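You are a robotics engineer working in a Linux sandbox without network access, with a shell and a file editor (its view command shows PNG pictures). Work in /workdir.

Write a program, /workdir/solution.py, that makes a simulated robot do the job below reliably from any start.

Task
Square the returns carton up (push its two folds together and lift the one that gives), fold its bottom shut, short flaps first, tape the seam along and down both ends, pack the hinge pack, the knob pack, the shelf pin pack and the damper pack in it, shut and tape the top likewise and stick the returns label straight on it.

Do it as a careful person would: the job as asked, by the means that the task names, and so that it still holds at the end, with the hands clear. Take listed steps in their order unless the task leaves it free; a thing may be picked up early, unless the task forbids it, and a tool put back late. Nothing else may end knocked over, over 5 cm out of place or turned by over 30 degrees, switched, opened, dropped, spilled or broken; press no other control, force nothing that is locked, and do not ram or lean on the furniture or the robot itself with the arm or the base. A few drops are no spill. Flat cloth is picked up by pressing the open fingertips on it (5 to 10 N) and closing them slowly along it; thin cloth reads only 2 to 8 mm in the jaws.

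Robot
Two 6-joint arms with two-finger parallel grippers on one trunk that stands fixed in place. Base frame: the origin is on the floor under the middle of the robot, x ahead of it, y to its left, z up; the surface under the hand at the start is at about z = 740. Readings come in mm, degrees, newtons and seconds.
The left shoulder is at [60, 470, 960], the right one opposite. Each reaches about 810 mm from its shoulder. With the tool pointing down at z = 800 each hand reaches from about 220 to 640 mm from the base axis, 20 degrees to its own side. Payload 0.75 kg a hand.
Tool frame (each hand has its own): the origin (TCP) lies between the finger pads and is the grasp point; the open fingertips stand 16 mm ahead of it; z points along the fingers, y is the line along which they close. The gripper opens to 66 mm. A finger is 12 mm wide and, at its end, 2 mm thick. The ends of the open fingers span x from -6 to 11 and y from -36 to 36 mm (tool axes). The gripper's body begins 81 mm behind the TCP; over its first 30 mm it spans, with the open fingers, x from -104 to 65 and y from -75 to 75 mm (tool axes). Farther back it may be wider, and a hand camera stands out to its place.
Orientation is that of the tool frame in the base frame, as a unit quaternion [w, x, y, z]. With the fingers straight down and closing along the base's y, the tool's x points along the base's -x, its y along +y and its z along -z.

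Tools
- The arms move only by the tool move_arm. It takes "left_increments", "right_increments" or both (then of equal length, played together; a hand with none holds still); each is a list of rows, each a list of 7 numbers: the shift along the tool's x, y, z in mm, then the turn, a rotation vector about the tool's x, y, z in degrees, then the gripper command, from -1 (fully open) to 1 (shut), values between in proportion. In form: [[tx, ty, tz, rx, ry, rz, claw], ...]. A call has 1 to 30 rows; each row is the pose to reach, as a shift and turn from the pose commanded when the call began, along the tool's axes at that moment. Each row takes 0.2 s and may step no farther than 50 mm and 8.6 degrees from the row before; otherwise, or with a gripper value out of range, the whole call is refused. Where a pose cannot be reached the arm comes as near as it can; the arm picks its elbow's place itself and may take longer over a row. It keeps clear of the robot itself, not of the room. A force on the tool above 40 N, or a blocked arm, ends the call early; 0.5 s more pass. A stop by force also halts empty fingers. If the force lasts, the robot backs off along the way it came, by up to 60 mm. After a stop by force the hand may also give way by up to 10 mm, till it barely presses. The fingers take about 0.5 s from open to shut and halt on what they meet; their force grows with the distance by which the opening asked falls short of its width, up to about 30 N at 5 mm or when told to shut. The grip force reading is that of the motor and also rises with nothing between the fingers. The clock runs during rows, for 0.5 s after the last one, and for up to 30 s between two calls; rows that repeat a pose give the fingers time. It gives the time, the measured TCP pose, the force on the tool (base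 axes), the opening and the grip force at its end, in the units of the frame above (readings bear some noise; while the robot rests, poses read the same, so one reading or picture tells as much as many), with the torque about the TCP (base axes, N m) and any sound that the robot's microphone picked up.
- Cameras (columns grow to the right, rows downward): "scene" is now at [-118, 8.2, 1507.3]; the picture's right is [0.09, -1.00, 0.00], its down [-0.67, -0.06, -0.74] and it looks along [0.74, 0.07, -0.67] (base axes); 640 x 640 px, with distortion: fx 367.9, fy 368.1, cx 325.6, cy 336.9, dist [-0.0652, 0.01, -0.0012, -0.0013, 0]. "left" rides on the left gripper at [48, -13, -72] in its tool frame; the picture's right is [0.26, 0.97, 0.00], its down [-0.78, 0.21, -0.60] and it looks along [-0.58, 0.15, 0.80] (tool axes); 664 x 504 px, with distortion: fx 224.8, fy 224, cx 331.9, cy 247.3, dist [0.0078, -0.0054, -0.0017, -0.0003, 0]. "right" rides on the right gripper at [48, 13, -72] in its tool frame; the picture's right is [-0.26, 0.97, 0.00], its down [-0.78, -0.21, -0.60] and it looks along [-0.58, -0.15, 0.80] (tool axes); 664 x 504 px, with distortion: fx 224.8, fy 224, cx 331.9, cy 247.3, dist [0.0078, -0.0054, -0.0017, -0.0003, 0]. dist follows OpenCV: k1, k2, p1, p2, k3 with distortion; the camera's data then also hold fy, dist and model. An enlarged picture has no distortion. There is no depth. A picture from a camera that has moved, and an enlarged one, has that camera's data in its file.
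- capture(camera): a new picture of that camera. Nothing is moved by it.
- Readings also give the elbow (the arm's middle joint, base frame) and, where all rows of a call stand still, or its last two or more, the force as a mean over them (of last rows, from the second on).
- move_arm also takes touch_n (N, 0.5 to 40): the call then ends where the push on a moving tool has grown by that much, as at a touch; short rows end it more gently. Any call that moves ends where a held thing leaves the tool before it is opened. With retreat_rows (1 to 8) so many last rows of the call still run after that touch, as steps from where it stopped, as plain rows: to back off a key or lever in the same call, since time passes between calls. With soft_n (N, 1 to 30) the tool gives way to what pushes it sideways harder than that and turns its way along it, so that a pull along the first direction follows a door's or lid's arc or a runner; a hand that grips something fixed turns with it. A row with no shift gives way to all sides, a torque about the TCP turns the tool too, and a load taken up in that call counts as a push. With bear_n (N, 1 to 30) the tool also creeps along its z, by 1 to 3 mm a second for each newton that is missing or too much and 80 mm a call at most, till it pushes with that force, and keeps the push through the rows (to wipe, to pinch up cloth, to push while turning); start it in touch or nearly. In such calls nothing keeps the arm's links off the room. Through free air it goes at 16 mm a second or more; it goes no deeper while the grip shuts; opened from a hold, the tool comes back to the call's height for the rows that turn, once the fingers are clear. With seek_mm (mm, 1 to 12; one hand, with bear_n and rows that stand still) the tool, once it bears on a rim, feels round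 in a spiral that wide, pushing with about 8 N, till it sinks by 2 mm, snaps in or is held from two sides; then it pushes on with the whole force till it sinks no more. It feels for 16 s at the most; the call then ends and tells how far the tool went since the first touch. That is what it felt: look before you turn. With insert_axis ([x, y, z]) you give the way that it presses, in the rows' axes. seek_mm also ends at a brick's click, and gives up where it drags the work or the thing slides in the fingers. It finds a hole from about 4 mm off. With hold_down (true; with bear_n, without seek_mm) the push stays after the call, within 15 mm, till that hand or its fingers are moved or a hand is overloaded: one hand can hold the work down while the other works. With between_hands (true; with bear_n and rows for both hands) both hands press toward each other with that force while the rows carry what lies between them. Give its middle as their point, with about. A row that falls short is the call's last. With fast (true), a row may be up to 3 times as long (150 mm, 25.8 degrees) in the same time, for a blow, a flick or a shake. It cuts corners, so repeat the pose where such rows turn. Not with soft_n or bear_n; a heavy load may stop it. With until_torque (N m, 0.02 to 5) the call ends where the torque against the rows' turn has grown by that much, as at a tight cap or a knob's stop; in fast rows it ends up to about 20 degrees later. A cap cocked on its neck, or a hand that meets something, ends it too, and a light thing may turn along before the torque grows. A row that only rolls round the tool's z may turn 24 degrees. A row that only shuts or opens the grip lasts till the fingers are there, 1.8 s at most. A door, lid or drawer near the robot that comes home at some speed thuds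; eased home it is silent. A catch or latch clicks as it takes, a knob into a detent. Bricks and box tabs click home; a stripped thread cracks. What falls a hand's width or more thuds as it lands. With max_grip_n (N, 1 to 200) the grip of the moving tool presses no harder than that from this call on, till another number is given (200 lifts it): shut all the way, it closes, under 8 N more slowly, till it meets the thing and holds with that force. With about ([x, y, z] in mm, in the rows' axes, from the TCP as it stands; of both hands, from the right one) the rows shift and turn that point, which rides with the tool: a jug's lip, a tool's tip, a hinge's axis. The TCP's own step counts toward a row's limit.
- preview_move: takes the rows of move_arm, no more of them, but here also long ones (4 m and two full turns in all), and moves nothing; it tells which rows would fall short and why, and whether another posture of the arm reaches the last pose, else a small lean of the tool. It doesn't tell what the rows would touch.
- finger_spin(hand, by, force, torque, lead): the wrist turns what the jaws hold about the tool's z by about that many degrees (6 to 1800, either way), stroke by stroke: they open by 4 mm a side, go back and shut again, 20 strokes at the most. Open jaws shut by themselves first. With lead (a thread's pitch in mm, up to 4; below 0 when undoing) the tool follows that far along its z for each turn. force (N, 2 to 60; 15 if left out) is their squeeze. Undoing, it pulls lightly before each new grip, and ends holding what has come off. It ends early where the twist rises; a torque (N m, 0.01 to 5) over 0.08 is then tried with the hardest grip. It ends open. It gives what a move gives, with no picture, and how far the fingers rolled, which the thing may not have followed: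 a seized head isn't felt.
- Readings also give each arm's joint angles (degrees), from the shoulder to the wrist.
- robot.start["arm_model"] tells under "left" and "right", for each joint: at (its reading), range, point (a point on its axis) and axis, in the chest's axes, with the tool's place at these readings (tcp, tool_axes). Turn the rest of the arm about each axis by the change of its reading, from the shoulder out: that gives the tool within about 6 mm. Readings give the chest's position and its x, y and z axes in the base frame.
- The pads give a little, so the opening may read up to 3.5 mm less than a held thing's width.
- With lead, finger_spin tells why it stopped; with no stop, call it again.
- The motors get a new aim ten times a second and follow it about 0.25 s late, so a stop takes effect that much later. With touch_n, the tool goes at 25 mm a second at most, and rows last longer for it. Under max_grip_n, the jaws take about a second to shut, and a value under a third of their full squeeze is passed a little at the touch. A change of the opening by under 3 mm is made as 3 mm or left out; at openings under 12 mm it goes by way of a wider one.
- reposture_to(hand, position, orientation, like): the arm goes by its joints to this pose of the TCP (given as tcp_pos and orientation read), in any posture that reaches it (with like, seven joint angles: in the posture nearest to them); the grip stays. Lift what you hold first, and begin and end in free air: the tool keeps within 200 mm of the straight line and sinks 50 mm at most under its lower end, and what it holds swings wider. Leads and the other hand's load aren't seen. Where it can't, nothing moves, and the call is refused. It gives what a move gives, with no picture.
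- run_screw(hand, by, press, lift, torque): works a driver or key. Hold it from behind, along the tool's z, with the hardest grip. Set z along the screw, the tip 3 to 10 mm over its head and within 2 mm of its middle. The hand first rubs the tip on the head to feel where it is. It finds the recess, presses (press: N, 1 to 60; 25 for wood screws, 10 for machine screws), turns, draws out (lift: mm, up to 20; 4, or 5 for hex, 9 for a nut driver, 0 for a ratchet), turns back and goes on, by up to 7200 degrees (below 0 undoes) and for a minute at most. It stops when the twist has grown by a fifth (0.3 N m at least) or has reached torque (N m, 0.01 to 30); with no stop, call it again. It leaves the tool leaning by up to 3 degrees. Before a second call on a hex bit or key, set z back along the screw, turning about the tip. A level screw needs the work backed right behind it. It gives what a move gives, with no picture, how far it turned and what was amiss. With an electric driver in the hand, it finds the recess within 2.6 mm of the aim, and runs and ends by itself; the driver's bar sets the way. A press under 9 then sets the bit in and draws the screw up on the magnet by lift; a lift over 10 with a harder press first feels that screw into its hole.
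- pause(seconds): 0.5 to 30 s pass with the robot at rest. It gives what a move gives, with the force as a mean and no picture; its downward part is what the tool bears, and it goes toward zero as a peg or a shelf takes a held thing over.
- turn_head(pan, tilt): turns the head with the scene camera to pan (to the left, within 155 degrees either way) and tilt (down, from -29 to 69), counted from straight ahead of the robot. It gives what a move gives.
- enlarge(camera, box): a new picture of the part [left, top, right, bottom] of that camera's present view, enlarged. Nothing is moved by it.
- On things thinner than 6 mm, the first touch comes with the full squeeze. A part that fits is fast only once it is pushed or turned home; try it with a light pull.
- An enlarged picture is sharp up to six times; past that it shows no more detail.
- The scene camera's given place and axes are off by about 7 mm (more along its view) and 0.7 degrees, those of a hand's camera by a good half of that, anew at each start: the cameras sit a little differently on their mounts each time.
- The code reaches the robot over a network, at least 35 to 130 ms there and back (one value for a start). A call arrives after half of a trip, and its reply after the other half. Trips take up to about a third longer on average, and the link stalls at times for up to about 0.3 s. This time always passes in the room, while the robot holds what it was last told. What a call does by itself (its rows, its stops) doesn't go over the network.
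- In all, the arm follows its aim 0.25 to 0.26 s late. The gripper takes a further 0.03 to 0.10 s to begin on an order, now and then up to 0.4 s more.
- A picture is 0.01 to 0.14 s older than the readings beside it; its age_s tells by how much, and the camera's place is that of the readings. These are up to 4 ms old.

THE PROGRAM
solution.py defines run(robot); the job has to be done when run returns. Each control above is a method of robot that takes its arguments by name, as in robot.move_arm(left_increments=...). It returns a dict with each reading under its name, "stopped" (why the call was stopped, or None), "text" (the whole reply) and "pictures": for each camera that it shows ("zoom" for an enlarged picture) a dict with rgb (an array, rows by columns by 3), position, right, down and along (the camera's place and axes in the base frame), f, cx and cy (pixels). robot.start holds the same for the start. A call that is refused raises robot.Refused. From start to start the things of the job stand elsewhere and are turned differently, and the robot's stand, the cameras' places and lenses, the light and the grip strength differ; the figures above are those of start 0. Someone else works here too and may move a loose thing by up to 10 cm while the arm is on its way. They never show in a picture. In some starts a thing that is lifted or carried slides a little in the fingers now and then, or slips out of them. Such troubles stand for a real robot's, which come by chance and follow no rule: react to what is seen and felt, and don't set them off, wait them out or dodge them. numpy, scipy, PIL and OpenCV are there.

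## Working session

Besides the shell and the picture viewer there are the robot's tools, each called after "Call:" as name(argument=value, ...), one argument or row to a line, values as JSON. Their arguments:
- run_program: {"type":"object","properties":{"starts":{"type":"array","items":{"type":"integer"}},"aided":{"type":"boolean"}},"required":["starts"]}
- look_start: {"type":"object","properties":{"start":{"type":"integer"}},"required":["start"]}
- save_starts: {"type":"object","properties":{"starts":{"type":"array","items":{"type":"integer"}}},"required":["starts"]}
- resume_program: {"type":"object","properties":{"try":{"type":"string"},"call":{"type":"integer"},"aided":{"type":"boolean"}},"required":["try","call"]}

Start 0 reads:
t: 0.0
left_tcp_pos: [464.4, 299.3, 993.1]
left_orientation: [-0.007, 0.002, 1.0, 0.004]
left_ft_force: [0.5, -0.3, 0.7]
left_ft_torque: [0.02, 0.04, 0.0]
left_gripper_width: 66.0
left_grip_force: 0.1
left_joint angles: [22.9, 17.0, 0.0, 80.0, -0.1, 83.9, 22.7]
left_elbow: [193.1, 413.9, 1229.9]
right_tcp_pos: [335.0, -108.6, 1016.5]
right_orientation: [-0.005, -0.003, 1.0, -0.007]
right_ft_force: [0.6, -0.1, -0.3]
right_ft_torque: [-0.03, 0.02, 0.01]
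right_gripper_width: 66.0
right_grip_force: 0.0
right_joint angles: [52.7, 19.8, 0.0, 71.3, 0.0, 89.9, 52.4]
right_elbow: [156.0, -344.1, 1222.1]
chest position: [0.2, -0.1, 960.2]
chest axes: [[1.0, 0.0, 0.0], [0.0, 1.0, 0.0], [0.0, 0.0, 1.0]]
head pan, tilt: [5.3, 42.4]
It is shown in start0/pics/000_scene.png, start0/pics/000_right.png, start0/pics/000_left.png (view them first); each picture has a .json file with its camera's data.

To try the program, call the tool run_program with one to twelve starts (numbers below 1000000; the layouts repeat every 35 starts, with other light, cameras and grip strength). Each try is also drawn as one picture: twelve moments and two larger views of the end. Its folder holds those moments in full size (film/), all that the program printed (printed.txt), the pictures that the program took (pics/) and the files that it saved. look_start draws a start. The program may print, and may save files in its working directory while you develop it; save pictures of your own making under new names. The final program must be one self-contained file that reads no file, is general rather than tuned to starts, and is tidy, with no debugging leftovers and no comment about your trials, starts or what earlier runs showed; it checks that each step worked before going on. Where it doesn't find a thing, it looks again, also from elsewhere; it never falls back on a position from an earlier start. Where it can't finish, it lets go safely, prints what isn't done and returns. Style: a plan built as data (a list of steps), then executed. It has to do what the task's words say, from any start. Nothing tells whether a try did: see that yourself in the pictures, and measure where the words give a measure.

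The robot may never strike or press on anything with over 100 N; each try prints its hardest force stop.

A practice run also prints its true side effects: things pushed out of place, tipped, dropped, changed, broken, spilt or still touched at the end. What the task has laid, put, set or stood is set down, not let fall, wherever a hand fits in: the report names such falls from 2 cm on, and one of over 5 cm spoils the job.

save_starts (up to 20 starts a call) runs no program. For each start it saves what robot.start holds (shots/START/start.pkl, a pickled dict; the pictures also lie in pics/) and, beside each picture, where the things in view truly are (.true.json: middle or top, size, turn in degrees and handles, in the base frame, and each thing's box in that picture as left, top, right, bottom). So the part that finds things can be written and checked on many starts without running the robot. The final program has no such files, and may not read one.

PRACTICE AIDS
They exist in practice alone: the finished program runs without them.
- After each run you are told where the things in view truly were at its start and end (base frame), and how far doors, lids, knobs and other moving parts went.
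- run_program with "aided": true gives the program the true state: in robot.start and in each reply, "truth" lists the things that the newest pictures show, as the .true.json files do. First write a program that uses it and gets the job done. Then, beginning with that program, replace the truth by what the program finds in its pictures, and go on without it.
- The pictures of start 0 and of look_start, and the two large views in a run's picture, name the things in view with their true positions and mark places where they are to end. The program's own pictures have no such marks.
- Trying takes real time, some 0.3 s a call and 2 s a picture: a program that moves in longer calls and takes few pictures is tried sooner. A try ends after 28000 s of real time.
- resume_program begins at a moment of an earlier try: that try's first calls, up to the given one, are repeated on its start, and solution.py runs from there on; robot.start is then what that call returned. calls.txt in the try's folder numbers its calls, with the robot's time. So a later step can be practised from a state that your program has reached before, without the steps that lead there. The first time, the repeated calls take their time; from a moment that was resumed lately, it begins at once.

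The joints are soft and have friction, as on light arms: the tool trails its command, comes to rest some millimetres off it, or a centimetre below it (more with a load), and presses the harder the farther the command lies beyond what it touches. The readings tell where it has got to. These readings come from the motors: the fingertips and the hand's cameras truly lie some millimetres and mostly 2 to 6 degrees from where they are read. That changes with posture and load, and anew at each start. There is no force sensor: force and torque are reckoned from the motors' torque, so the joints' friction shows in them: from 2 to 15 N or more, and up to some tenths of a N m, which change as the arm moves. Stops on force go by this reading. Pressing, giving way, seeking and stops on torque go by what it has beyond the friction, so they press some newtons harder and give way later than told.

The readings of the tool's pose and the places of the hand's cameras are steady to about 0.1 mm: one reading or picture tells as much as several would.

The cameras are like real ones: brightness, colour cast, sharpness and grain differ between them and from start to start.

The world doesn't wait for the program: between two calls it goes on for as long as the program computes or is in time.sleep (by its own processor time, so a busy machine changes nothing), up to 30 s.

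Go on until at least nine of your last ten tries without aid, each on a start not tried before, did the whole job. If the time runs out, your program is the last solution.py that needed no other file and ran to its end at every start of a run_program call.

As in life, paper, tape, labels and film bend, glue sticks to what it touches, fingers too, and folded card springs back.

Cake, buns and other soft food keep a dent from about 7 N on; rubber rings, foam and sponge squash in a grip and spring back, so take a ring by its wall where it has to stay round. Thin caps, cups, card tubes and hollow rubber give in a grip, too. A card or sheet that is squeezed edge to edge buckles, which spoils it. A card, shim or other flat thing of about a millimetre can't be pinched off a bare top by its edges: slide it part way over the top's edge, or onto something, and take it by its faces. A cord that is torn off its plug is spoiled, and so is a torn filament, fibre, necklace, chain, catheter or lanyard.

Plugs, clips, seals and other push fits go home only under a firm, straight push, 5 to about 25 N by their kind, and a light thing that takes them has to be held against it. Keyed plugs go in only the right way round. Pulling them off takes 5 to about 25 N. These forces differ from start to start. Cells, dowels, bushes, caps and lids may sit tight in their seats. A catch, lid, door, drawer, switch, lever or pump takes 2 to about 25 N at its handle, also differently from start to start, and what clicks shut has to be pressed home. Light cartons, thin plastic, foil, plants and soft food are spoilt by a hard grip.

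```bash
cd /workdir; ls -laR . | head -50; cat start0/pics/*.json; nproc; free -g; python3 -V
```

```text
.:
total 16
drwxr-xr-x  4 agent agent 4096 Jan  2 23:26 .
drwxr-xr-x 22 root  root  4096 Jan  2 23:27 ..
drwxr-xr-x  2 agent agent 4096 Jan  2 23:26 pics
drwxr-xr-x  3 agent agent 4096 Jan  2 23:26 start0

./pics:
total 8
drwxr-xr-x 2 agent agent 4096 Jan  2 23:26 .
drwxr-xr-x 4 agent agent 4096 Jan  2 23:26 ..

./start0:
total 12
drwxr-xr-x 3 agent agent 4096 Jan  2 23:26 .
drwxr-xr-x 4 agent agent 4096 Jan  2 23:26 ..
drwxr-xr-x 2 agent agent 4096 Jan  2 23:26 pics

./start0/pics:
total 1376
drwxr-xr-x 2 agent agent   4096 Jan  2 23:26 .
drwxr-xr-x 3 agent agent   4096 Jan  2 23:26 ..
-rw-r--r-- 1 agent agent    274 Jan  1  1970 000_left.json
-rw-r--r-- 1 agent agent 419749 Jan  1  1970 000_left.png
-rw-r--r-- 1 agent agent    276 Jan  1  1970 000_right.json
-rw-r--r-- 1 agent agent 467801 Jan  1  1970 000_right.png
-rw-r--r-- 1 agent agent    273 Jan  1  1970 000_scene.json
-rw-r--r-- 1 agent agent 492697 Jan  1  1970 000_scene.png
{"position": [416.0, 285.8, 1066.3], "right": [-0.251, 0.968, 0.0102], "down": [0.7848, 0.1973, 0.5875], "along": [0.5666, 0.1555, -0.8092], "f": 224.8, "cx": 331.9, "cy": 247.3, "fy": 224.0, "dist": [0.0078, -0.0054, -0.0017, -0.0003, 0], "model": "radial", "age_s": 0.038}{"position": [287.3, -94.8, 1089.0], "right": [0.253, 0.9674, -0.0167], "down": [0.7822, -0.1944, 0.592], "along": [0.5693, -0.1628, -0.8058], "f": 224.8, "cx": 331.9, "cy": 247.3, "fy": 224.0, "dist": [0.0078, -0.0054, -0.0017, -0.0003, 0], "model": "radial", "age_s": 0.028}{"position": [-118.0, 8.2, 1507.3], "right": [0.0916, -0.9958, 0.0], "down": [-0.6715, -0.0617, -0.7384], "along": [0.7353, 0.0676, -0.6743], "f": 367.9, "cx": 325.6, "cy": 336.9, "fy": 368.1, "dist":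 [-0.0652, 0.01, -0.0012, -0.0013, 0], "model": "radial", "age_s": 0.034}2
               total        used        free      shared  buff/cache   available
Mem:               3           0           3           0           0           3
Swap:              0           0           0
Python 3.13.15
```

View /workdir/start0/pics/000_scene.png

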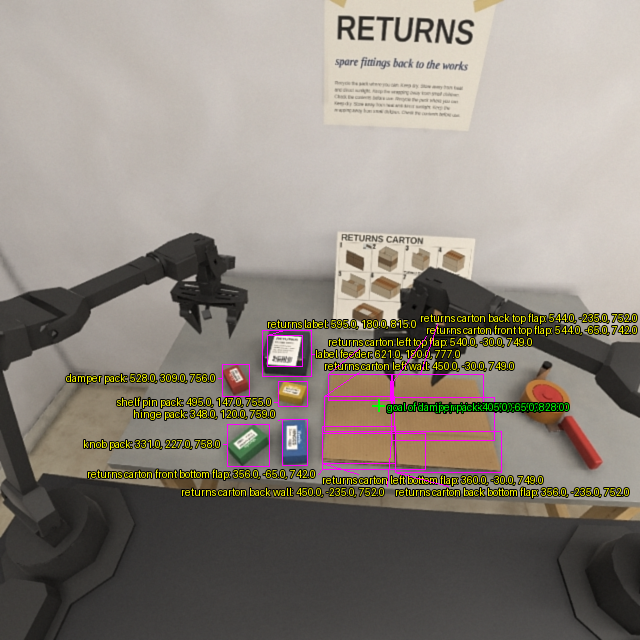

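View /workdir/start0/pics/000_right.png

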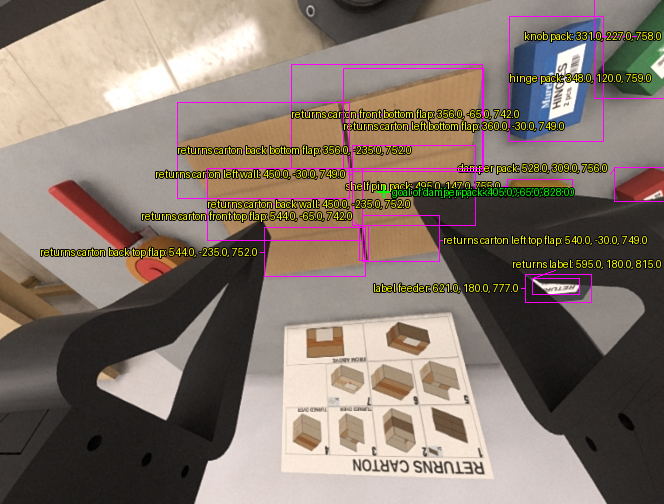

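View /workdir/start0/pics/000_left.png

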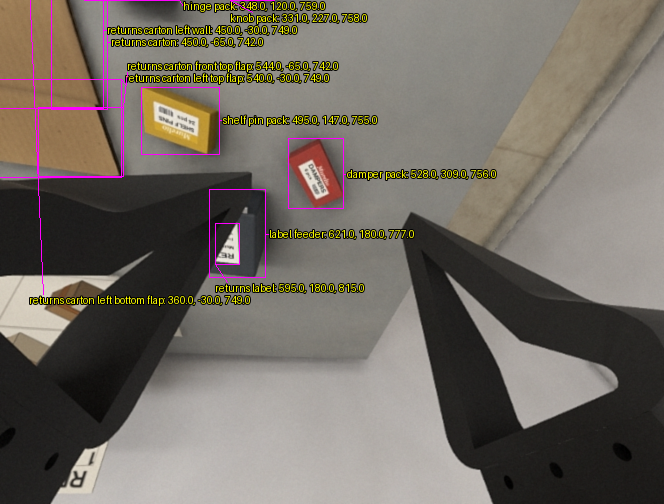

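Call:
save_starts(
  starts=[0,1,2,3,4,5,6,7,8,9,10,11,12,13,14,15,16,17,18,19],
)

```text
shots/0: start.pkl, pics/000_scene.true.json, pics/000_right.true.json, pics/000_left.true.json
shots/1: start.pkl, pics/000_scene.true.json, pics/000_right.true.json, pics/000_left.true.json
shots/2: start.pkl, pics/000_scene.true.json, pics/000_right.true.json, pics/000_left.true.json
shots/3: start.pkl, pics/000_scene.true.json, pics/000_right.true.json, pics/000_left.true.json
shots/4: start.pkl, pics/000_scene.true.json, pics/000_right.true.json, pics/000_left.true.json
shots/5: start.pkl, pics/000_scene.true.json, pics/000_right.true.json, pics/000_left.true.json
shots/6: start.pkl, pics/000_scene.true.json, pics/000_right.true.json, pics/000_left.true.json
shots/7: start.pkl, pics/000_scene.true.json, pics/000_right.true.json, pics/000_left.true.json
shots/8: start.pkl, pics/000_scene.true.json, pics/000_right.true.json, pics/000_left.true.json
shots/9: start.pkl, pics/000_scene.true.json, pics/000_right.true.json, pics/000_left.true.json
shots/10: start.pkl, pics/000_scene.true.json, pics/000_right.true.json, pics/000_left.true.json
shots/11: start.pkl, pics/000_scene.true.json, pics/000_right.true.json, pics/000_left.true.json
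shots/12: start.pkl, pics/000_scene.true.json, pics/000_right.true.json, pics/000_left.true.json
shots/13: start.pkl, pics/000_scene.true.json, pics/000_right.true.json, pics/000_left.true.json
shots/14: start.pkl, pics/000_scene.true.json, pics/000_right.true.json, pics/000_left.true.json
shots/15: start.pkl, pics/000_scene.true.json, pics/000_right.true.json, pics/000_left.true.json
shots/16: start.pkl, pics/000_scene.true.json, pics/000_right.true.json, pics/000_left.true.json
shots/17: start.pkl, pics/000_scene.true.json, pics/000_right.true.json, pics/000_left.true.json
shots/18: start.pkl, pics/000_scene.true.json, pics/000_right.true.json, pics/000_left.true.json
shots/19: start.pkl, pics/000_scene.true.json, pics/000_right.true.json, pics/000_left.true.json
```

```bash
cd /workdir; ls -la shots/0 shots/0/pics; python3 -c "
import json
d=json.load(open('shots/0/pics/000_scene.true.json'))
if isinstance(d,dict):
    for k,v in d.items():
        if isinstance(v,list):
            print(k)
            for x in v: print('  ',x)
        else: print(k,v)
else:
    for x in d: print(x)
import pickle
s=pickle.load(open('shots/0/start.pkl','rb'))
for k,v in s.items():
    if k!='pictures': print(k,v)
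    else:
        for c,p in v.items(): print(c,{a:(b.shape if hasattr(b,'shape') else b) for a,b in p.items()})
"
```

```text
shots/0:
total 3180
drwxr-xr-x  3 agent agent    4096 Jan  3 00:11 .
drwxr-xr-x 22 agent agent    4096 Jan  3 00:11 ..
drwxr-xr-x  2 agent agent    4096 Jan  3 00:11 pics
-rw-r--r--  1 agent agent 3241797 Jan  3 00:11 start.pkl

shots/0/pics:
total 1368
drwxr-xr-x 2 agent agent   4096 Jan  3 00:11 .
drwxr-xr-x 3 agent agent   4096 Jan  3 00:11 ..
-rw-r--r-- 1 agent agent    274 Jan  1  1970 000_left.json
-rw-r--r-- 1 agent agent 417137 Jan  1  1970 000_left.png
-rw-r--r-- 1 agent agent   3177 Jan  1  1970 000_left.true.json
-rw-r--r-- 1 agent agent    276 Jan  1  1970 000_right.json
-rw-r--r-- 1 agent agent 460212 Jan  1  1970 000_right.png
-rw-r--r-- 1 agent agent   3271 Jan  1  1970 000_right.true.json
-rw-r--r-- 1 agent agent    273 Jan  1  1970 000_scene.json
-rw-r--r-- 1 agent agent 484741 Jan  1  1970 000_scene.png
-rw-r--r-- 1 agent agent   3275 Jan  1  1970 000_scene.true.json
time_s 0.0
things
   {'name': 'returns carton', 'centre': [450.0, -65.0, 742.0], 'size': [240.0, 101.0, 4.0], 'yaw': -90.0, 'tilt': 0, 'foot_top_z': [740.0, 743.0]}
   {'name': 'hinge pack', 'centre': [348.0, 120.0, 759.0], 'size': [95.0, 55.0, 38.0], 'yaw': -171.0, 'tilt': 0, 'foot_top_z': [740.0, 778.0], 'box': [282, 419, 307, 465]}
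   {'name': 'returns carton inside', 'top': [405.0, -65.0, 828.0], 'size': [228.0, 158.0], 'yaw': -90.0}
   {'name': 'knob pack', 'centre': [331.0, 227.0, 758.0], 'size': [80.0, 50.0, 36.0], 'yaw': 142.0, 'tilt': 0, 'foot_top_z': [740.0, 776.0], 'box': [227, 424, 269, 466]}
   {'name': 'shelf pin pack', 'centre': [495.0, 147.0, 755.0], 'size': [65.0, 45.0, 30.0], 'yaw': -100.0, 'tilt': 0, 'foot_top_z': [740.0, 770.0], 'box': [278, 381, 307, 406]}
   {'name': 'damper pack', 'centre': [528.0, 309.0, 756.0], 'size': [75.0, 45.0, 32.0], 'yaw': 36.0, 'tilt': 0, 'foot_top_z': [740.0, 772.0], 'box': [222, 364, 249, 396]}
   {'name': 'returns label', 'centre': [595.0, 180.0, 815.0], 'size': [76.0, 114.0, 0.0], 'yaw': -90.0, 'tilt': 0, 'foot_top_z': [814.0, 816.0], 'box': [267, 335, 302, 366]}
   {'name': 'returns carton front bottom flap', 'centre': [356.0, -65.0, 742.0], 'handles': [[321.0, -26.0, 742.0]], 'moves': 'turns', 'axis': [0.0, 1.0, 0.0], 'pivot': [399.0, -65.0, 742.0], 'now': 0.0, 'shut_open': [90.0, 0.0], 'box': [322, 433, 425, 469]}
   {'name': 'returns carton left bottom flap', 'centre': [360.0, -30.0, 749.0], 'handles': [[325.0, -57.0, 750.0]], 'moves': 'turns', 'axis': [0.0, -1.0, 0.03], 'pivot': [403.0, -30.0, 749.0], 'now': 0.0, 'shut_open': [90.0, 0.0], 'box': [322, 426, 395, 463]}
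   {'name': 'returns carton back bottom flap', 'centre': [356.0, -235.0, 752.0], 'handles': [[321.0, -274.0, 752.0]], 'moves': 'turns', 'axis': [0.0, -1.0, 0.0], 'pivot': [399.0, -235.0, 752.0], 'now': 0.0, 'shut_open': [90.0, 0.0], 'box': [395, 431, 501, 472]}
   {'name': 'label feeder', 'centre': [621.0, 180.0, 777.0], 'size': [120.0, 118.0, 75.0], 'yaw': -90.0, 'tilt': 0, 'foot_top_z': [740.0, 815.0], 'box': [262, 330, 311, 376]}
   {'name': 'returns carton left wall', 'centre': [450.0, -30.0, 749.0], 'moves': 'turns', 'axis': [-1.0, 0.0, 0.0], 'pivot': [450.0, -115.0, 750.0], 'now': 2.0, 'shut_open': [90.0, 0.0], 'box': [324, 396, 394, 431]}
   {'name': 'returns carton back wall', 'centre': [450.0, -235.0, 752.0], 'moves': 'turns', 'axis': [-1.0, 0.0, 0.0], 'pivot': [450.0, -355.0, 750.0], 'now': 178.0, 'shut_open': [90.0, 0.0], 'box': [391, 397, 494, 440]}
   {'name': 'returns carton left top flap', 'centre': [540.0, -30.0, 749.0], 'handles': [[575.0, -30.0, 749.0]], 'moves': 'turns', 'axis': [0.0, 1.0, -0.03], 'pivot': [497.0, -30.0, 749.0], 'now': 0.0, 'shut_open': [90.0, 0.0], 'box': [328, 374, 391, 400]}
   {'name': 'returns carton front top flap', 'centre': [544.0, -65.0, 742.0], 'handles': [[579.0, -65.0, 742.0]], 'moves': 'turns', 'axis': [0.0, -1.0, 0.0], 'pivot': [501.0, -65.0, 742.0], 'now': 0.0, 'shut_open': [90.0, 0.0], 'box': [390, 381, 393, 400]}
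   {'name': 'returns carton back top flap', 'centre': [544.0, -235.0, 752.0], 'handles': [[579.0, -235.0, 752.0]], 'moves': 'turns', 'axis': [0.0, 1.0, 0.0], 'pivot': [501.0, -235.0, 752.0], 'now': 0.0, 'shut_open': [90.0, 0.0], 'box': [392, 374, 483, 405]}
stopped None
text t: 0.0
left_tcp_pos: [464.4, 299.3, 993.1]
left_orientation: [-0.007, 0.002, 1.0, 0.004]
left_ft_force: [0.5, -0.3, 0.7]
left_ft_torque: [0.02, 0.04, 0.0]
left_gripper_width: 66.0
left_grip_force: 0.1
left_joint angles: [22.9, 17.0, 0.0, 80.0, -0.1, 83.9, 22.7]
left_elbow: [193.1, 413.9, 1229.9]
right_tcp_pos: [335.0, -108.6, 1016.5]
right_orientation: [-0.005, -0.003, 1.0, -0.007]
right_ft_force: [0.6, -0.1, -0.3]
right_ft_torque: [-0.03, 0.02, 0.01]
right_gripper_width: 66.0
right_grip_force: 0.0
right_joint angles: [52.7, 19.8, 0.0, 71.3, 0.0, 89.9, 52.4]
right_elbow: [156.0, -344.1, 1222.1]
chest position: [0.2, -0.1, 960.2]
chest axes: [[1.0, 0.0, 0.0], [0.0, 1.0, 0.0], [0.0, 0.0, 1.0]]
head pan, tilt: [5.3, 42.4]
t 0.0
left_tcp_pos [464.4, 299.3, 993.1]
left_orientation [-0.007, 0.002, 1.0, 0.004]
left_ft_force [0.5, -0.3, 0.7]
left_ft_torque [0.02, 0.04, 0.0]
left_gripper_width 66.0
left_grip_force 0.1
left_joint angles [22.9, 17.0, 0.0, 80.0, -0.1, 83.9, 22.7]
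left_elbow [193.1, 413.9, 1229.9]
right_tcp_pos [335.0, -108.6, 1016.5]
right_orientation [-0.005, -0.003, 1.0, -0.007]
right_ft_force [0.6, -0.1, -0.3]
right_ft_torque [-0.03, 0.02, 0.01]
right_gripper_width 66.0
right_grip_force 0.0
right_joint angles [52.7, 19.8, 0.0, 71.3, 0.0, 89.9, 52.4]
right_elbow [156.0, -344.1, 1222.1]
chest position [0.2, -0.1, 960.2]
chest axes [[1.0, 0.0, 0.0], [0.0, 1.0, 0.0], [0.0, 0.0, 1.0]]
head pan, tilt [5.3, 42.4]
scene {'position': (3,), 'right': (3,), 'down': (3,), 'along': (3,), 'f': 367.9, 'cx': 325.6, 'cy': 336.9, 'fy': 368.1, 'dist': (5,), 'model': 'radial', 'age_s': 0.034, 'rgb': (640, 640, 3)}
right {'position': (3,), 'right': (3,), 'down': (3,), 'along': (3,), 'f': 224.8, 'cx': 331.9, 'cy': 247.3, 'fy': 224.0, 'dist': (5,), 'model': 'radial', 'age_s': 0.028, 'rgb': (504, 664, 3)}
left {'position': (3,), 'right': (3,), 'down': (3,), 'along': (3,), 'f': 224.8, 'cx': 331.9, 'cy': 247.3, 'fy': 224.0, 'dist': (5,), 'model': 'radial', 'age_s': 0.038, 'rgb': (504, 664, 3)}
arm_model {'left': {'at': [22.92, 16.98, 0.0, 80.05, -0.07, 83.92, 22.67], 'range': [[-175.0, 175.0], [-104.0, 70.0], [0.0, 0.0], [2.0, 178.0], [-175.0, 175.0], [-105.0, 126.0], [-175.0, 175.0]], 'point': [[60.0, 470.0, -48.1], [60.0, 470.0, 0.0], [60.0, 470.0, 0.0], [193.2, 413.7, 269.5], [376.0, 336.4, 245.0], [467.4, 297.7, 232.8], [465.8, 298.5, 128.1]], 'axis': [[0.0, 0.0, -1.0], [0.3895, 0.921, 0.0], [0.0, 0.0, 0.0], [0.3895, 0.921, 0.0], [-0.9141, 0.3866, 0.1224], [0.3896, 0.921, 0.0011], [0.0149, -0.0075, 0.9999]], 'slides': [False, False, False, False, False, False, False], 'tcp': [464.5, 299.2, 33.1], 'tool_axes': [[-0.9999, 0.0037, 0.0141], [0.0038, 1.0, 0.0075], [-0.0141, 0.0075, -0.9999]]}, 'right': {'at': [52.74, 19.82, 0.0, 71.3, 0.0, 89.92, 52.43],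 'range': [[-175.0, 175.0], [-104.0, 70.0], [0.0, 0.0], [2.0, 178.0], [-175.0, 175.0], [-105.0, 126.0], [-175.0, 175.0]], 'point': [[60.0, -470.0, -48.0], [60.0, -470.0, 0.0], [60.0, -470.0, 0.0], [155.5, -344.4, 262.0], [276.6, -185.3, 258.1], [337.1, -105.7, 256.2], [335.9, -107.2, 151.4]], 'axis': [[0.0, 0.0, 1.0], [-0.7959, 0.6054, 0.0], [0.0, 0.0, 0.0], [-0.7959, 0.6054, 0.0], [0.6053, 0.7958, -0.0195], [-0.7959, 0.6054, 0.0001], [-0.011, -0.0144, -0.9998]], 'slides': [False, False, False, False, False, False, False], 'tcp': [335.0, -108.6, 56.5], 'tool_axes': [[-0.9999, -0.0046, 0.0103], [-0.0048, 0.9999, -0.0143], [-0.0102, -0.0143, -0.9998]]}}
```

Call:
save_starts(
  starts=[20,21,22,23,24,25,26,27,28,29,30,31,32,33,34],
)

```text
shots/20: start.pkl, pics/000_scene.true.json, pics/000_right.true.json, pics/000_left.true.json
shots/21: start.pkl, pics/000_scene.true.json, pics/000_right.true.json, pics/000_left.true.json
shots/22: start.pkl, pics/000_scene.true.json, pics/000_right.true.json, pics/000_left.true.json
shots/23: start.pkl, pics/000_scene.true.json, pics/000_right.true.json, pics/000_left.true.json
shots/24: start.pkl, pics/000_scene.true.json, pics/000_right.true.json, pics/000_left.true.json
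shots/25: start.pkl, pics/000_scene.true.json, pics/000_right.true.json, pics/000_left.true.json
shots/26: start.pkl, pics/000_scene.true.json, pics/000_right.true.json, pics/000_left.true.json
shots/27: start.pkl, pics/000_scene.true.json, pics/000_right.true.json, pics/000_left.true.json
shots/28: start.pkl, pics/000_scene.true.json, pics/000_right.true.json, pics/000_left.true.json
shots/29: start.pkl, pics/000_scene.true.json, pics/000_right.true.json, pics/000_left.true.json
shots/30: start.pkl, pics/000_scene.true.json, pics/000_right.true.json, pics/000_left.true.json
shots/31: start.pkl, pics/000_scene.true.json, pics/000_right.true.json, pics/000_left.true.json
shots/32: start.pkl, pics/000_scene.true.json, pics/000_right.true.json, pics/000_left.true.json
shots/33: start.pkl, pics/000_scene.true.json, pics/000_right.true.json, pics/000_left.true.json
shots/34: start.pkl, pics/000_scene.true.json, pics/000_right.true.json, pics/000_left.true.json
```

```bash
cd /workdir; mkdir -p my; python3 -c "
import json,pickle,numpy as np
from PIL import Image
for i in range(35):
    d=json.load(open(f'shots/{i}/pics/000_scene.true.json'))
    s=''
    for t in d['things']:
        if 'flap' in t['name'] or 'wall' in t['name'] or 'inside' in t['name']: continue
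        s+=' | %s %s %s %s'%(t['name'][:9],[int(x) for x in t['centre']],[int(x) for x in t['size']] if i<4 or 'carton' in t['name'] else '',t['yaw'])
    print(i,s)
ims=[Image.open(f'shots/{i}/pics/000_scene.png').crop((80,220,640,520)) for i in range(12)]
W=Image.new('RGB',(560*3,300*4))
for k,im in enumerate(ims): W.paste(im,((k%3)*560,(k//3)*300))
W.save('my/starts.png')
"
```

```text
0  | returns c [450, -65, 742] [240, 101, 4] -90.0 | hinge pac [348, 120, 759] [95, 55, 38] -171.0 | knob pack [331, 227, 758] [80, 50, 36] 142.0 | shelf pin [495, 147, 755] [65, 45, 30] -100.0 | damper pa [528, 309, 756] [75, 45, 32] 36.0 | returns l [595, 180, 815] [76, 114, 0] -90.0 | label fee [621, 180, 777] [120, 118, 75] -90.0
1  | hinge pac [349, 91, 759] [95, 55, 38] -108.0 | knob pack [336, 215, 758] [80, 50, 36] 22.0 | shelf pin [470, 79, 755] [65, 45, 30] 24.0 | damper pa [534, 251, 756] [75, 45, 32] 80.0 | returns l [619, 118, 815] [76, 114, 0] -98.0
2  | returns c [300, -183, 742] [240, 101, 4] -96.0 | hinge pac [283, 33, 759] [95, 55, 38] -32.0 | knob pack [225, 182, 758] [80, 50, 36] -178.0 | shelf pin [531, -153, 755] [65, 45, 30] 126.0 | damper pa [367, 186, 756] [75, 45, 32] 93.0 | returns l [530, 114, 815] [76, 114, 0] -72.0 | label fee [555, 122, 777] [120, 118, 75] -72.0 | red tape  [374, -626, 769] [307, 125, 58] 10.0
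3  | returns c [359, -182, 742] [240, 101, 4] -79.0 | hinge pac [302, 74, 759] [95, 55, 38] 171.0 | knob pack [288, 230, 758] [80, 50, 36] -104.0 | shelf pin [472, 35, 755] [65, 45, 30] -146.0 | damper pa [421, 130, 756] [75, 45, 32] -74.0 | returns l [547, 151, 815] [76, 114, 0] -85.0 | label fee [573, 153, 777] [120, 118, 75] -85.0
4  | returns c [398, -188, 742] [240, 101, 4] -62.0 | hinge pac [335, 48, 759]  -98.0 | knob pack [408, 293, 758]  26.0 | shelf pin [337, 160, 755]  142.0 | damper pa [439, 63, 756]  120.0 | returns l [584, 176, 815]  -85.0 | label fee [609, 178, 777]  -85.0
5  | hinge pac [401, -61, 759]  -106.0 | knob pack [385, 107, 758]  51.0 | shelf pin [579, -103, 755]  -94.0 | damper pa [585, -16, 756]  -90.0 | returns l [665, -126, 815]  -84.0 | red tape  [474, -726, 769]  10.0
6  | returns c [411, -110, 742] [240, 101, 4] -86.0 | hinge pac [348, 120, 759]  22.0 | knob pack [330, 363, 758]  -113.0 | shelf pin [447, 108, 755]  -79.0 | damper pa [381, 261, 756]  89.0 | returns l [553, 204, 815]  -101.0 | label fee [578, 199, 777]  -101.0
7  | hinge pac [329, -5, 759]  177.0 | knob pack [449, 57, 758]  53.0 | shelf pin [630, -104, 755]  -97.0 | damper pa [467, 166, 756]  -93.0 | returns l [595, 30, 815]  -90.0 | label fee [621, 30, 777]  -90.0
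8  | returns c [487, -149, 742] [240, 101, 4] -87.0 | hinge pac [317, 81, 759]  -83.0 | knob pack [522, 242, 758]  -86.0 | shelf pin [512, 63, 755]  -154.0 | damper pa [398, 224, 756]  -142.0 | returns l [632, 89, 815]  -78.0 | label fee [657, 94, 777]  -78.0
9  | hinge pac [273, 87, 759]  -94.0 | knob pack [321, 217, 758]  163.0 | shelf pin [447, 145, 755]  -165.0 | damper pa [484, 280, 756]  73.0 | returns l [606, 58, 815]  -73.0 | label fee [631, 66, 777]  -73.0
10  | returns c [428, -266, 742] [240, 101, 4] -92.0 | hinge pac [339, 67, 759]  68.0 | knob pack [457, 52, 758]  -38.0 | shelf pin [464, -65, 755]  -96.0 | damper pa [366, 195, 756]  -137.0 | returns l [586, 58, 815]  -106.0 | label fee [611, 51, 777]  -106.0
11  | returns c [379, -227, 742] [240, 101, 4] -64.0 | hinge pac [405, 9, 759]  -138.0 | knob pack [401, 157, 758]  -152.0 | shelf pin [516, -5, 755]  -99.0 | damper pa [578, -131, 756]  -52.0 | returns l [598, 37, 815]  -89.0 | red tape  [474, -676, 769]  10.0
12  | returns c [400, -165, 742] [240, 101, 4] -90.0 | hinge pac [295, 40, 759]  -91.0 | knob pack [351, 221, 758]  0.0 | shelf pin [591, -42, 755]  61.0 | damper pa [476, 210, 756]  116.0 | returns l [545, 80, 815]  -90.0 | label fee [571, 80, 777]  -90.0
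13  | hinge pac [321, 13, 759]  -86.0 | knob pack [350, 191, 758]  -166.0 | shelf pin [440, 84, 755]  -26.0 | damper pa [477, 260, 756]  0.0 | returns l [602, 153, 815]  -96.0 | label fee [628, 150, 777]  -96.0
14  | returns c [400, -115, 742] [240, 101, 4] -90.0 | hinge pac [270, 161, 759]  -75.0 | knob pack [466, 259, 758]  76.0 | shelf pin [359, 46, 755]  170.0 | damper pa [374, 211, 756]  -47.0 | returns l [545, 130, 815]  -90.0 | label fee [571, 130, 777]  -90.0
15  | returns c [383, -265, 742] [240, 101, 4] -78.0 | hinge pac [298, 24, 759]  43.0 | knob pack [320, 229, 758]  104.0 | shelf pin [486, -63, 755]  -124.0 | damper pa [478, 41, 756]  -57.0 | returns l [580, 35, 815]  -90.0 | label fee [606, 35, 777]  -90.0
16  | hinge pac [331, 198, 759]  -109.0 | knob pack [517, 273, 758]  -74.0 | shelf pin [397, 35, 755]  154.0 | damper pa [271, 331, 756]  -15.0 | returns l [582, 136, 815]  -124.0
17  | hinge pac [374, 34, 759]  -102.0 | knob pack [332, 242, 758]  -101.0 | shelf pin [494, -69, 755]  -160.0 | damper pa [466, 185, 756]  137.0 | returns l [539, 64, 815]  -94.0 | carton le [776, -195, 873] [420, 193, 265] -99.0 | red tape  [424, -626, 769]  10.0
18  | returns c [381, -175, 742] [240, 101, 4] -83.0 | hinge pac [309, 39, 759]  -56.0 | knob pack [304, 246, 758]  48.0 | shelf pin [565, -82, 755]  -104.0 | damper pa [450, 114, 756]  -118.0 | returns l [572, 127, 815]  -122.0 | label fee [594, 114, 777]  -122.0
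19  | returns c [382, -173, 742] [240, 101, 4] -90.0 | hinge pac [307, 34, 759]  -55.0 | knob pack [241, 256, 758]  154.0 | shelf pin [231, 162, 755]  65.0 | damper pa [399, 33, 756]  -100.0 | returns l [495, 80, 815]  -90.0 | label fee [521, 80, 777]  -90.0
20  | returns c [371, -180, 742] [240, 101, 4] -76.0 | hinge pac [352, 14, 759]  86.0 | knob pack [385, 140, 758]  -179.0 | shelf pin [465, 53, 755]  -97.0 | damper pa [517, 198, 756]  100.0 | returns l [614, 41, 815]  -119.0 | label fee [636, 28, 777]  -119.0
21  | returns c [486, -244, 742] [240, 101, 4] -83.0 | hinge pac [342, 124, 759]  56.0 | knob pack [417, 272, 758]  -34.0 | shelf pin [391, -52, 755]  -128.0 | damper pa [479, 49, 756]  -91.0 | returns l [563, 121, 815]  -91.0 | label fee [589, 121, 777]  -91.0
22  | returns c [346, -146, 742] [240, 101, 4] -84.0 | hinge pac [348, 95, 759]  25.0 | knob pack [345, 240, 758]  84.0 | shelf pin [521, 0, 755]  69.0 | damper pa [465, 197, 756]  36.0 | returns l [636, 156, 815]  -126.0 | carton le [756, -193, 873] [420, 193, 265] -87.0
23  | returns c [443, -195, 742] [240, 101, 4] -105.0 | hinge pac [326, 31, 759]  -101.0 | knob pack [254, 218, 758]  4.0 | shelf pin [414, 26, 755]  99.0 | damper pa [342, 176, 756]  -94.0 | returns l [495, 80, 815]  -90.0 | label fee [521, 80, 777]  -90.0
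24  | returns c [358, -131, 742] [240, 101, 4] -85.0 | hinge pac [489, 161, 759]  171.0 | knob pack [352, 173, 758]  129.0 | shelf pin [400, 44, 755]  -95.0 | damper pa [505, 301, 756]  153.0 | returns l [622, 116, 815]  -116.0
25  | returns c [321, -170, 742] [240, 101, 4] -75.0 | hinge pac [276, 35, 759]  -70.0 | knob pack [312, 173, 758]  -3.0 | shelf pin [429, 71, 755]  -174.0 | damper pa [462, 157, 756]  -100.0 | returns l [565, 138, 815]  -103.0 | label fee [590, 132, 777]  -103.0
26  | returns c [389, -148, 742] [240, 101, 4] -78.0 | hinge pac [260, 86, 759]  -161.0 | knob pack [254, 245, 758]  4.0 | shelf pin [380, 37, 755]  119.0 | damper pa [364, 250, 756]  9.0 | returns l [556, 18, 815]  -76.0 | label fee [581, 24, 777]  -76.0
27  | hinge pac [341, 58, 759]  10.0 | knob pack [365, 248, 758]  156.0 | shelf pin [478, 8, 755]  34.0 | damper pa [466, 160, 756]  163.0 | returns l [595, 80, 815]  -90.0 | label fee [621, 80, 777]  -90.0
28  | returns c [381, -181, 742] [240, 101, 4] -98.0 | hinge pac [318, 40, 759]  -96.0 | knob pack [310, 256, 758]  -170.0 | shelf pin [402, 102, 755]  119.0 | damper pa [421, 275, 756]  84.0 | returns l [545, 149, 815]  -90.0 | label fee [571, 149, 777]  -90.0
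29  | returns c [400, -115, 742] [240, 101, 4] -90.0 | hinge pac [295, 90, 759]  -91.0 | knob pack [295, 238, 758]  -103.0 | shelf pin [424, 91, 755]  153.0 | damper pa [402, 208, 756]  90.0 | returns l [545, 130, 815]  -90.0 | label fee [571, 130, 777]  -90.0
30  | returns c [368, -171, 742] [240, 101, 4] -85.0 | hinge pac [262, 49, 759]  -95.0 | knob pack [352, 274, 758]  -83.0 | shelf pin [346, 58, 755]  -92.0 | damper pa [429, 166, 756]  87.0 | returns l [539, 176, 815]  -114.0 | label fee [563, 165, 777]  -114.0
31  | returns c [469, -197, 742] [240, 101, 4] -95.0 | hinge pac [347, 21, 759]  30.0 | knob pack [339, 150, 758]  -42.0 | shelf pin [514, 6, 755]  106.0 | damper pa [518, 191, 756]  31.0 | returns l [595, 80, 815]  -90.0 | label fee [621, 80, 777]  -90.0
32  | returns c [417, -116, 742] [240, 101, 4] -89.0 | hinge pac [323, 101, 759]  80.0 | knob pack [364, 217, 758]  134.0 | shelf pin [469, 60, 755]  -168.0 | damper pa [481, 312, 756]  -155.0 | returns l [604, 20, 815]  -115.0 | label fee [628, 9, 777]  -115.0
33  | returns c [403, -219, 742] [240, 101, 4] -68.0 | hinge pac [344, -33, 759]  173.0 | knob pack [329, 117, 758]  101.0 | shelf pin [493, 2, 755]  -88.0 | damper pa [485, 171, 756]  -42.0 | returns l [597, 97, 815]  -73.0 | label fee [622, 105, 777]  -73.0
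34  | returns c [400, -165, 742] [240, 101, 4] -90.0 | hinge pac [295, 40, 759]  -91.0 | knob pack [291, 195, 758]  118.0 | shelf pin [383, 12, 755]  90.0 | damper pa [412, 111, 756]  -62.0 | returns l [545, 80, 815]  -90.0 | label fee [571, 80, 777]  -90.0
```

View /workdir/my/starts.png

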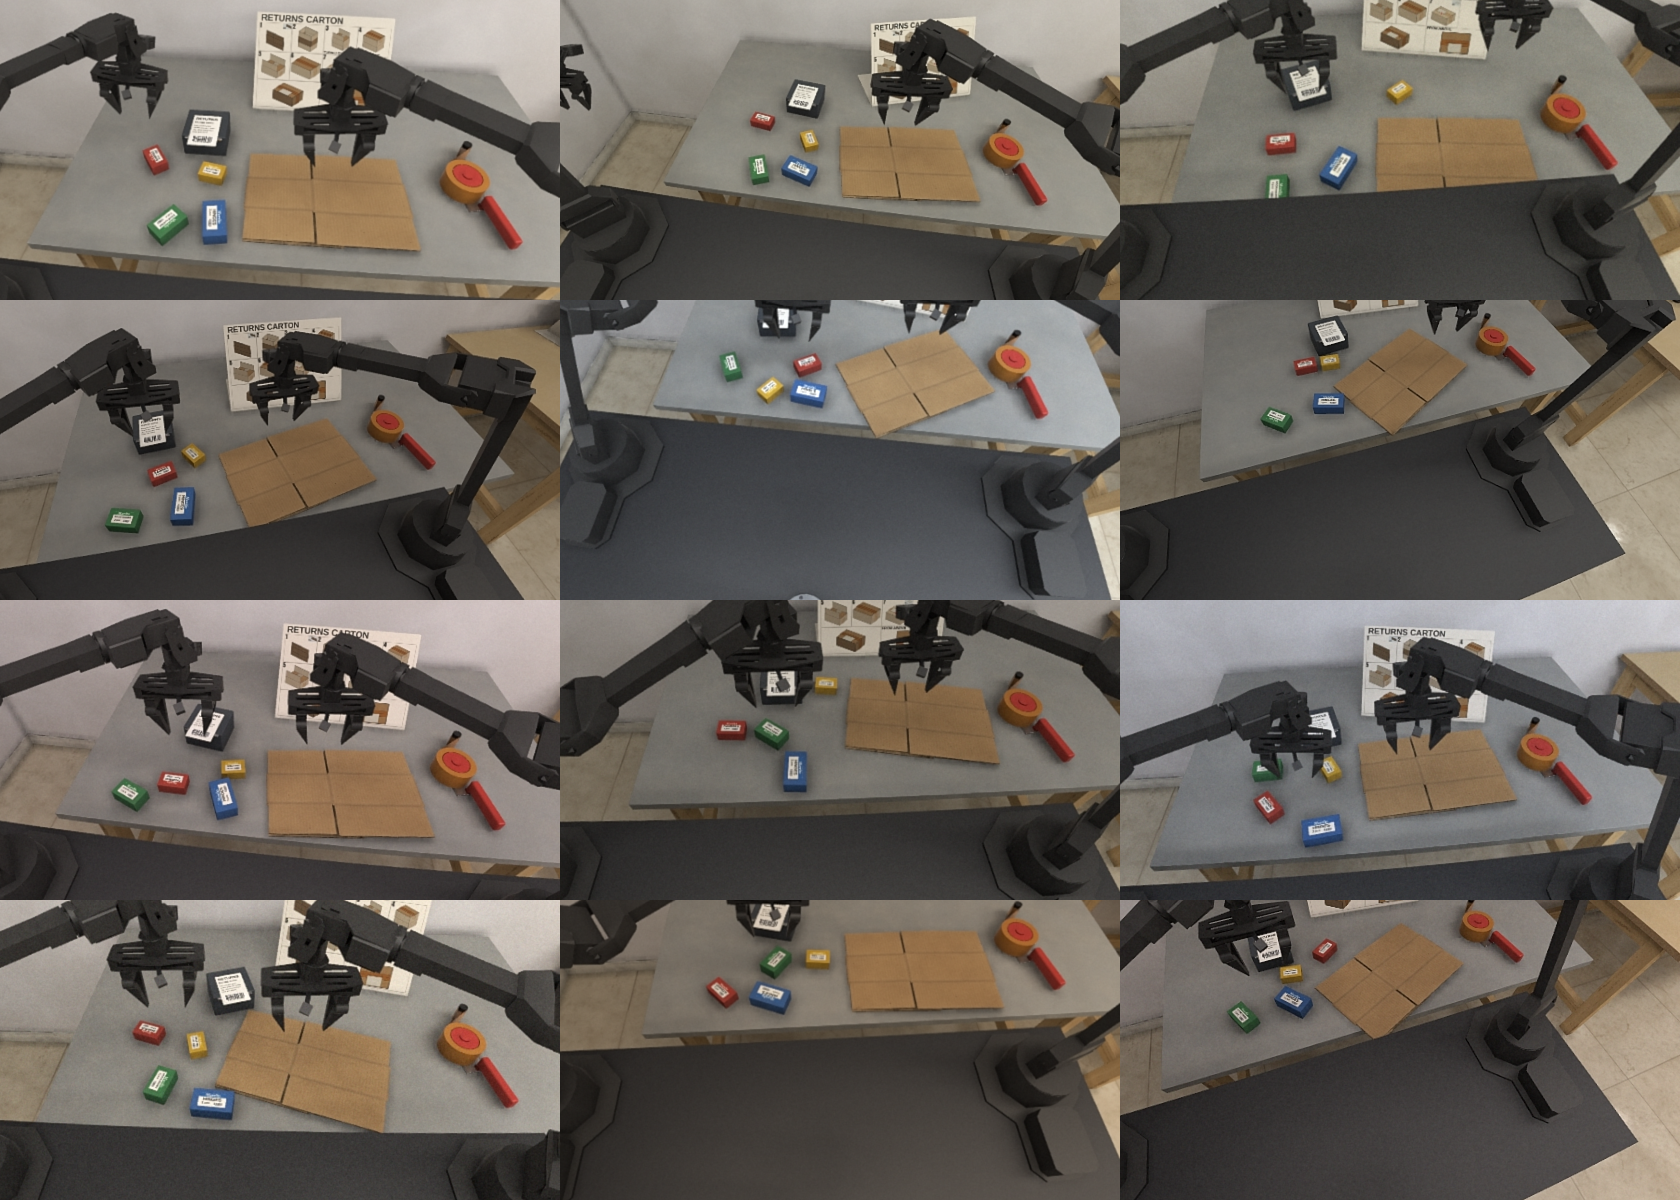

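```bash
cd /workdir; cat > solution.py <<'E'
import numpy as np, json
from PIL import Image
def run(robot):
    print([m for m in dir(robot) if not m.startswith('_')])
    rows=[[10*(i+1)*0.0,-40*(i+1),-10*(i+1),0,0,0,-1] for i in range(10)]
    r=robot.move_arm(right_increments=rows)
    print(r['text']); print(r.keys(), r['pictures'].keys())
    for t in r.get('truth',[]): print(t)
    for n,b in dict(leaf=[330,225,480,335],leaf1=[335,238,410,275],leaf2=[400,238,475,275],leaf3=[335,266,410,303],leaf4=[400,266,475,303],leaf5=[335,295,475,335],gun=[505,355,620,475],feed=[250,322,322,382],carton=[315,360,505,480]).items():
        z=robot.enlarge(camera='scene',box=b)
        Image.fromarray(z['pictures']['zoom']['rgb']).save(n+'.png')
    print(z['text'])
    print({k:v for k,v in z['pictures']['zoom'].items() if k!='rgb'})
    r=robot.capture(camera='right')
    for t in r.get('truth',[]): print(t)
E
```

```text
(no output)
```

Call:
run_program(
  starts=[0],
  aided=true,
)

```text
start 0: the program ran to its end; ended at 6 s after 11 calls; force stops 0; side effects: none; picture: runs/003_start0/film.png
truly, at the start (base frame, mm): returns carton middle [450.0, -65.0, 742.0], turned -90.0 degrees; hinge pack middle [348.0, 120.0, 759.0], turned -171.0 degrees; returns carton inside top [405.0, -65.0, 828.0], turned -90.0 degrees; knob pack middle [331.0, 227.0, 758.0], turned 142.0 degrees; shelf pin pack middle [495.0, 147.0, 755.0], turned -100.0 degrees; damper pack middle [528.0, 309.0, 756.0], turned 36.0 degrees; returns label middle [595.0, 180.0, 815.0], turned -90.0 degrees; returns carton front bottom flap middle [356.0, -65.0, 742.0], turned to 0.0 degrees (shut 90.0, open 0.0); returns carton left bottom flap middle [360.0, -30.0, 749.0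], turned to 0.0 degrees (shut 90.0, open 0.0); returns carton back bottom flap middle [356.0, -235.0, 752.0], turned to 0.0 degrees (shut 90.0, open 0.0); label feeder middle [621.0, 180.0, 777.0], turned -90.0 degrees; returns carton left wall middle [450.0, -30.0, 749.0], turned to 2.0 degrees (shut 90.0, open 0.0); returns carton back wall middle [450.0, -235.0, 752.0], turned to 178.0 degrees (shut 90.0, open 0.0); returns carton left top flap middle [540.0, -30.0, 749.0], turned to 0.0 degrees (shut 90.0, open 0.0); returns carton front top flap middle [544.0, -65.0, 742.0], turned to 0.0 degrees (shut 90.0, open 0.0); returns carton back top flap middle [544.0, -235.0, 752.0], turned to 0.0 degrees (shut 90.0, open 0.0)
truly, at the end (base frame, mm): returns carton middle [450.0, -65.0, 742.0], turned -90.0 degrees; hinge pack middle [348.0, 120.0, 759.0], turned -171.0 degrees; returns carton inside top [405.0, -65.0, 828.0], turned -90.0 degrees; knob pack middle [331.0, 227.0, 758.0], turned 142.0 degrees; shelf pin pack middle [495.0, 147.0, 755.0], turned -100.0 degrees; damper pack middle [528.0, 309.0, 756.0], turned 36.0 degrees; returns label middle [595.0, 180.0, 815.0], turned -90.0 degrees; label feeder middle [621.0, 180.0, 777.0], turned -90.0 degrees; red tape gun middle [474.0, -526.0, 769.0], turned 10.0 degrees; returns carton left wall middle [450.0, -30.0, 749.0], turned to 2.0 degrees (shut 90.0, open 0.0); returns carton left top flap middle [540.0, -30.0, 749.0], turned to 0.0 degrees (shut 90.0, open 0.0); returns carton left bottom flap middle [360.0, -30.0, 749.0], turned to 0.0 degrees (shut 90.0, open 0.0); returns carton right bottom flap middle [360.0, -270.0, 745.0], turned to -0.0 degrees (shut 90.0, open 0.0)
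truly, parts that move: returns carton front bottom flap turns from 90 (shut) to 0 (open) degrees: 0 at the start, 0 to 0 on the way, 0 at the end; returns carton left bottom flap turns from 90 (shut) to 0 (open) degrees: 0 at the start, 0 to 0 on the way, 0 at the end; returns carton back bottom flap turns from 90 (shut) to 0 (open) degrees: 0 at the start, 0 to 0 on the way, 0 at the end; returns carton left wall turns from 90 (shut) to 0 (open) degrees: 2 at the start, 2 to 2 on the way, 2 at the end; returns carton back wall turns from 90 (shut) to 0 (open) degrees: 178 at the start, 178 to 178 on the way, 178 at the end; returns carton left top flap turns from 90 (shut) to 0 (open) degrees: 0 at the start, 0 to 0 on the way, 0 at the end; returns carton front top flap turns from 90 (shut) to 0 (open) degrees: 0 at the start, 0 to 0 on the way, 0 at the end; returns carton back top flap turns from 90 (shut) to 0 (open) degrees: 0 at the start, 0 to 0 on the way, 0 at the end
 0.03], 'pivot': [403.0, -30.0, 749.0], 'now': 0.0, 'shut_open': [90.0, 0.0]}
3.28 times; it has an f, cx and cy of its own
{'position': array([-118. ,    8.2, 1507.3]), 'right': array([ 0.0916, -0.9958,  0.    ]), 'down': array([-0.6715, -0.0617, -0.7384]), 'along': array([ 0.7353,  0.0676, -0.6743]), 'f': 1205.5, 'cx': 34.9, 'cy': 40.8, 'age_s': 0.036}
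{'name': 'returns carton', 'centre': [450.0, -65.0, 742.0], 'size': [240.0, 101.0, 4.0], 'yaw': -90.0, 'tilt': 0, 'foot_top_z': [740.0, 743.0]}
{'name': 'hinge pack', 'centre': [348.0, 120.0, 759.0], 'size': [95.0, 55.0, 38.0], 'yaw': -171.0, 'tilt': 0, 'foot_top_z': [740.0, 778.0]}
{'name': 'returns carton inside', 'top': [405.0, -65.0, 828.0], 'size': [228.0, 158.0], 'yaw': -90.0}
{'name': 'knob pack', 'centre': [331.0, 227.0, 758.0], 'size': [80.0, 50.0, 36.0], 'yaw': 142.0, 'tilt': 0, 'foot_top_z': [740.0, 776.0]}
{'name': 'shelf pin pack', 'centre': [495.0, 147.0, 755.0], 'size': [65.0, 45.0, 30.0], 'yaw': -100.0, 'tilt': 0, 'foot_top_z': [740.0, 770.0]}
{'name': 'damper pack', 'centre': [528.0, 309.0, 756.0], 'size': [75.0, 45.0, 32.0], 'yaw': 36.0, 'tilt': 0, 'foot_top_z': [740.0, 772.0]}
{'name': 'returns label', 'centre': [595.0, 180.0, 815.0], 'size': [76.0, 114.0, 0.0], 'yaw': -90.0, 'tilt': 0, 'foot_top_z': [814.0, 816.0]}
{'name': 'label feeder', 'centre': [621.0, 180.0, 777.0], 'size': [120.0, 118.0, 75.0], 'yaw': -90.0, 'tilt': 0, 'foot_top_z': [740.0, 815.0]}
{'name': 'red tape gun', 'centre': [474.0, -526.0, 769.0], 'size': [307.0, 125.0, 58.0], 'yaw': 10.0, 'tilt': 0, 'foot_top_z': [740.0, 798.0], 'handles': [[385.0, -559.0, 769.0]]}
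{'name': 'returns carton left wall', 'centre': [450.0, -30.0, 749.0], 'moves': 'turns', 'axis': [-1.0, 0.0, 0.0], 'pivot': [450.0, -115.0, 750.0], 'now': 2.0, 'shut_open': [90.0, 0.0]}
{'name': 'returns carton left top flap', 'centre': [540.0, -30.0, 749.0], 'handles': [[575.0, -30.0, 749.0]], 'moves': 'turns', 'axis': [0.0, 1.0, -0.03], 'pivot': [497.0, -30.0, 749.0], 'now': 0.0, 'shut_open': [90.0, 0.0]}
{'name': 'returns carton left bottom flap', 'centre': [360.0, -30.0, 749.0], 'handles': [[325.0, -57.0, 750.0]], 'moves': 'turns', 'axis': [0.0, -1.0, 0.03], 'pivot': [403.0, -30.0, 749.0], 'now': 0.0, 'shut_open': [90.0, 0.0]}
{'name': 'returns carton right bottom flap', 'centre': [360.0, -270.0, 745.0], 'handles': [[325.0, -243.0, 744.0]], 'moves': 'turns', 'axis': [0.0, 1.0, -0.03], 'pivot': [403.0, -270.0, 745.0], 'now': -0.0, 'shut_open': [90.0, 0.0]}
```

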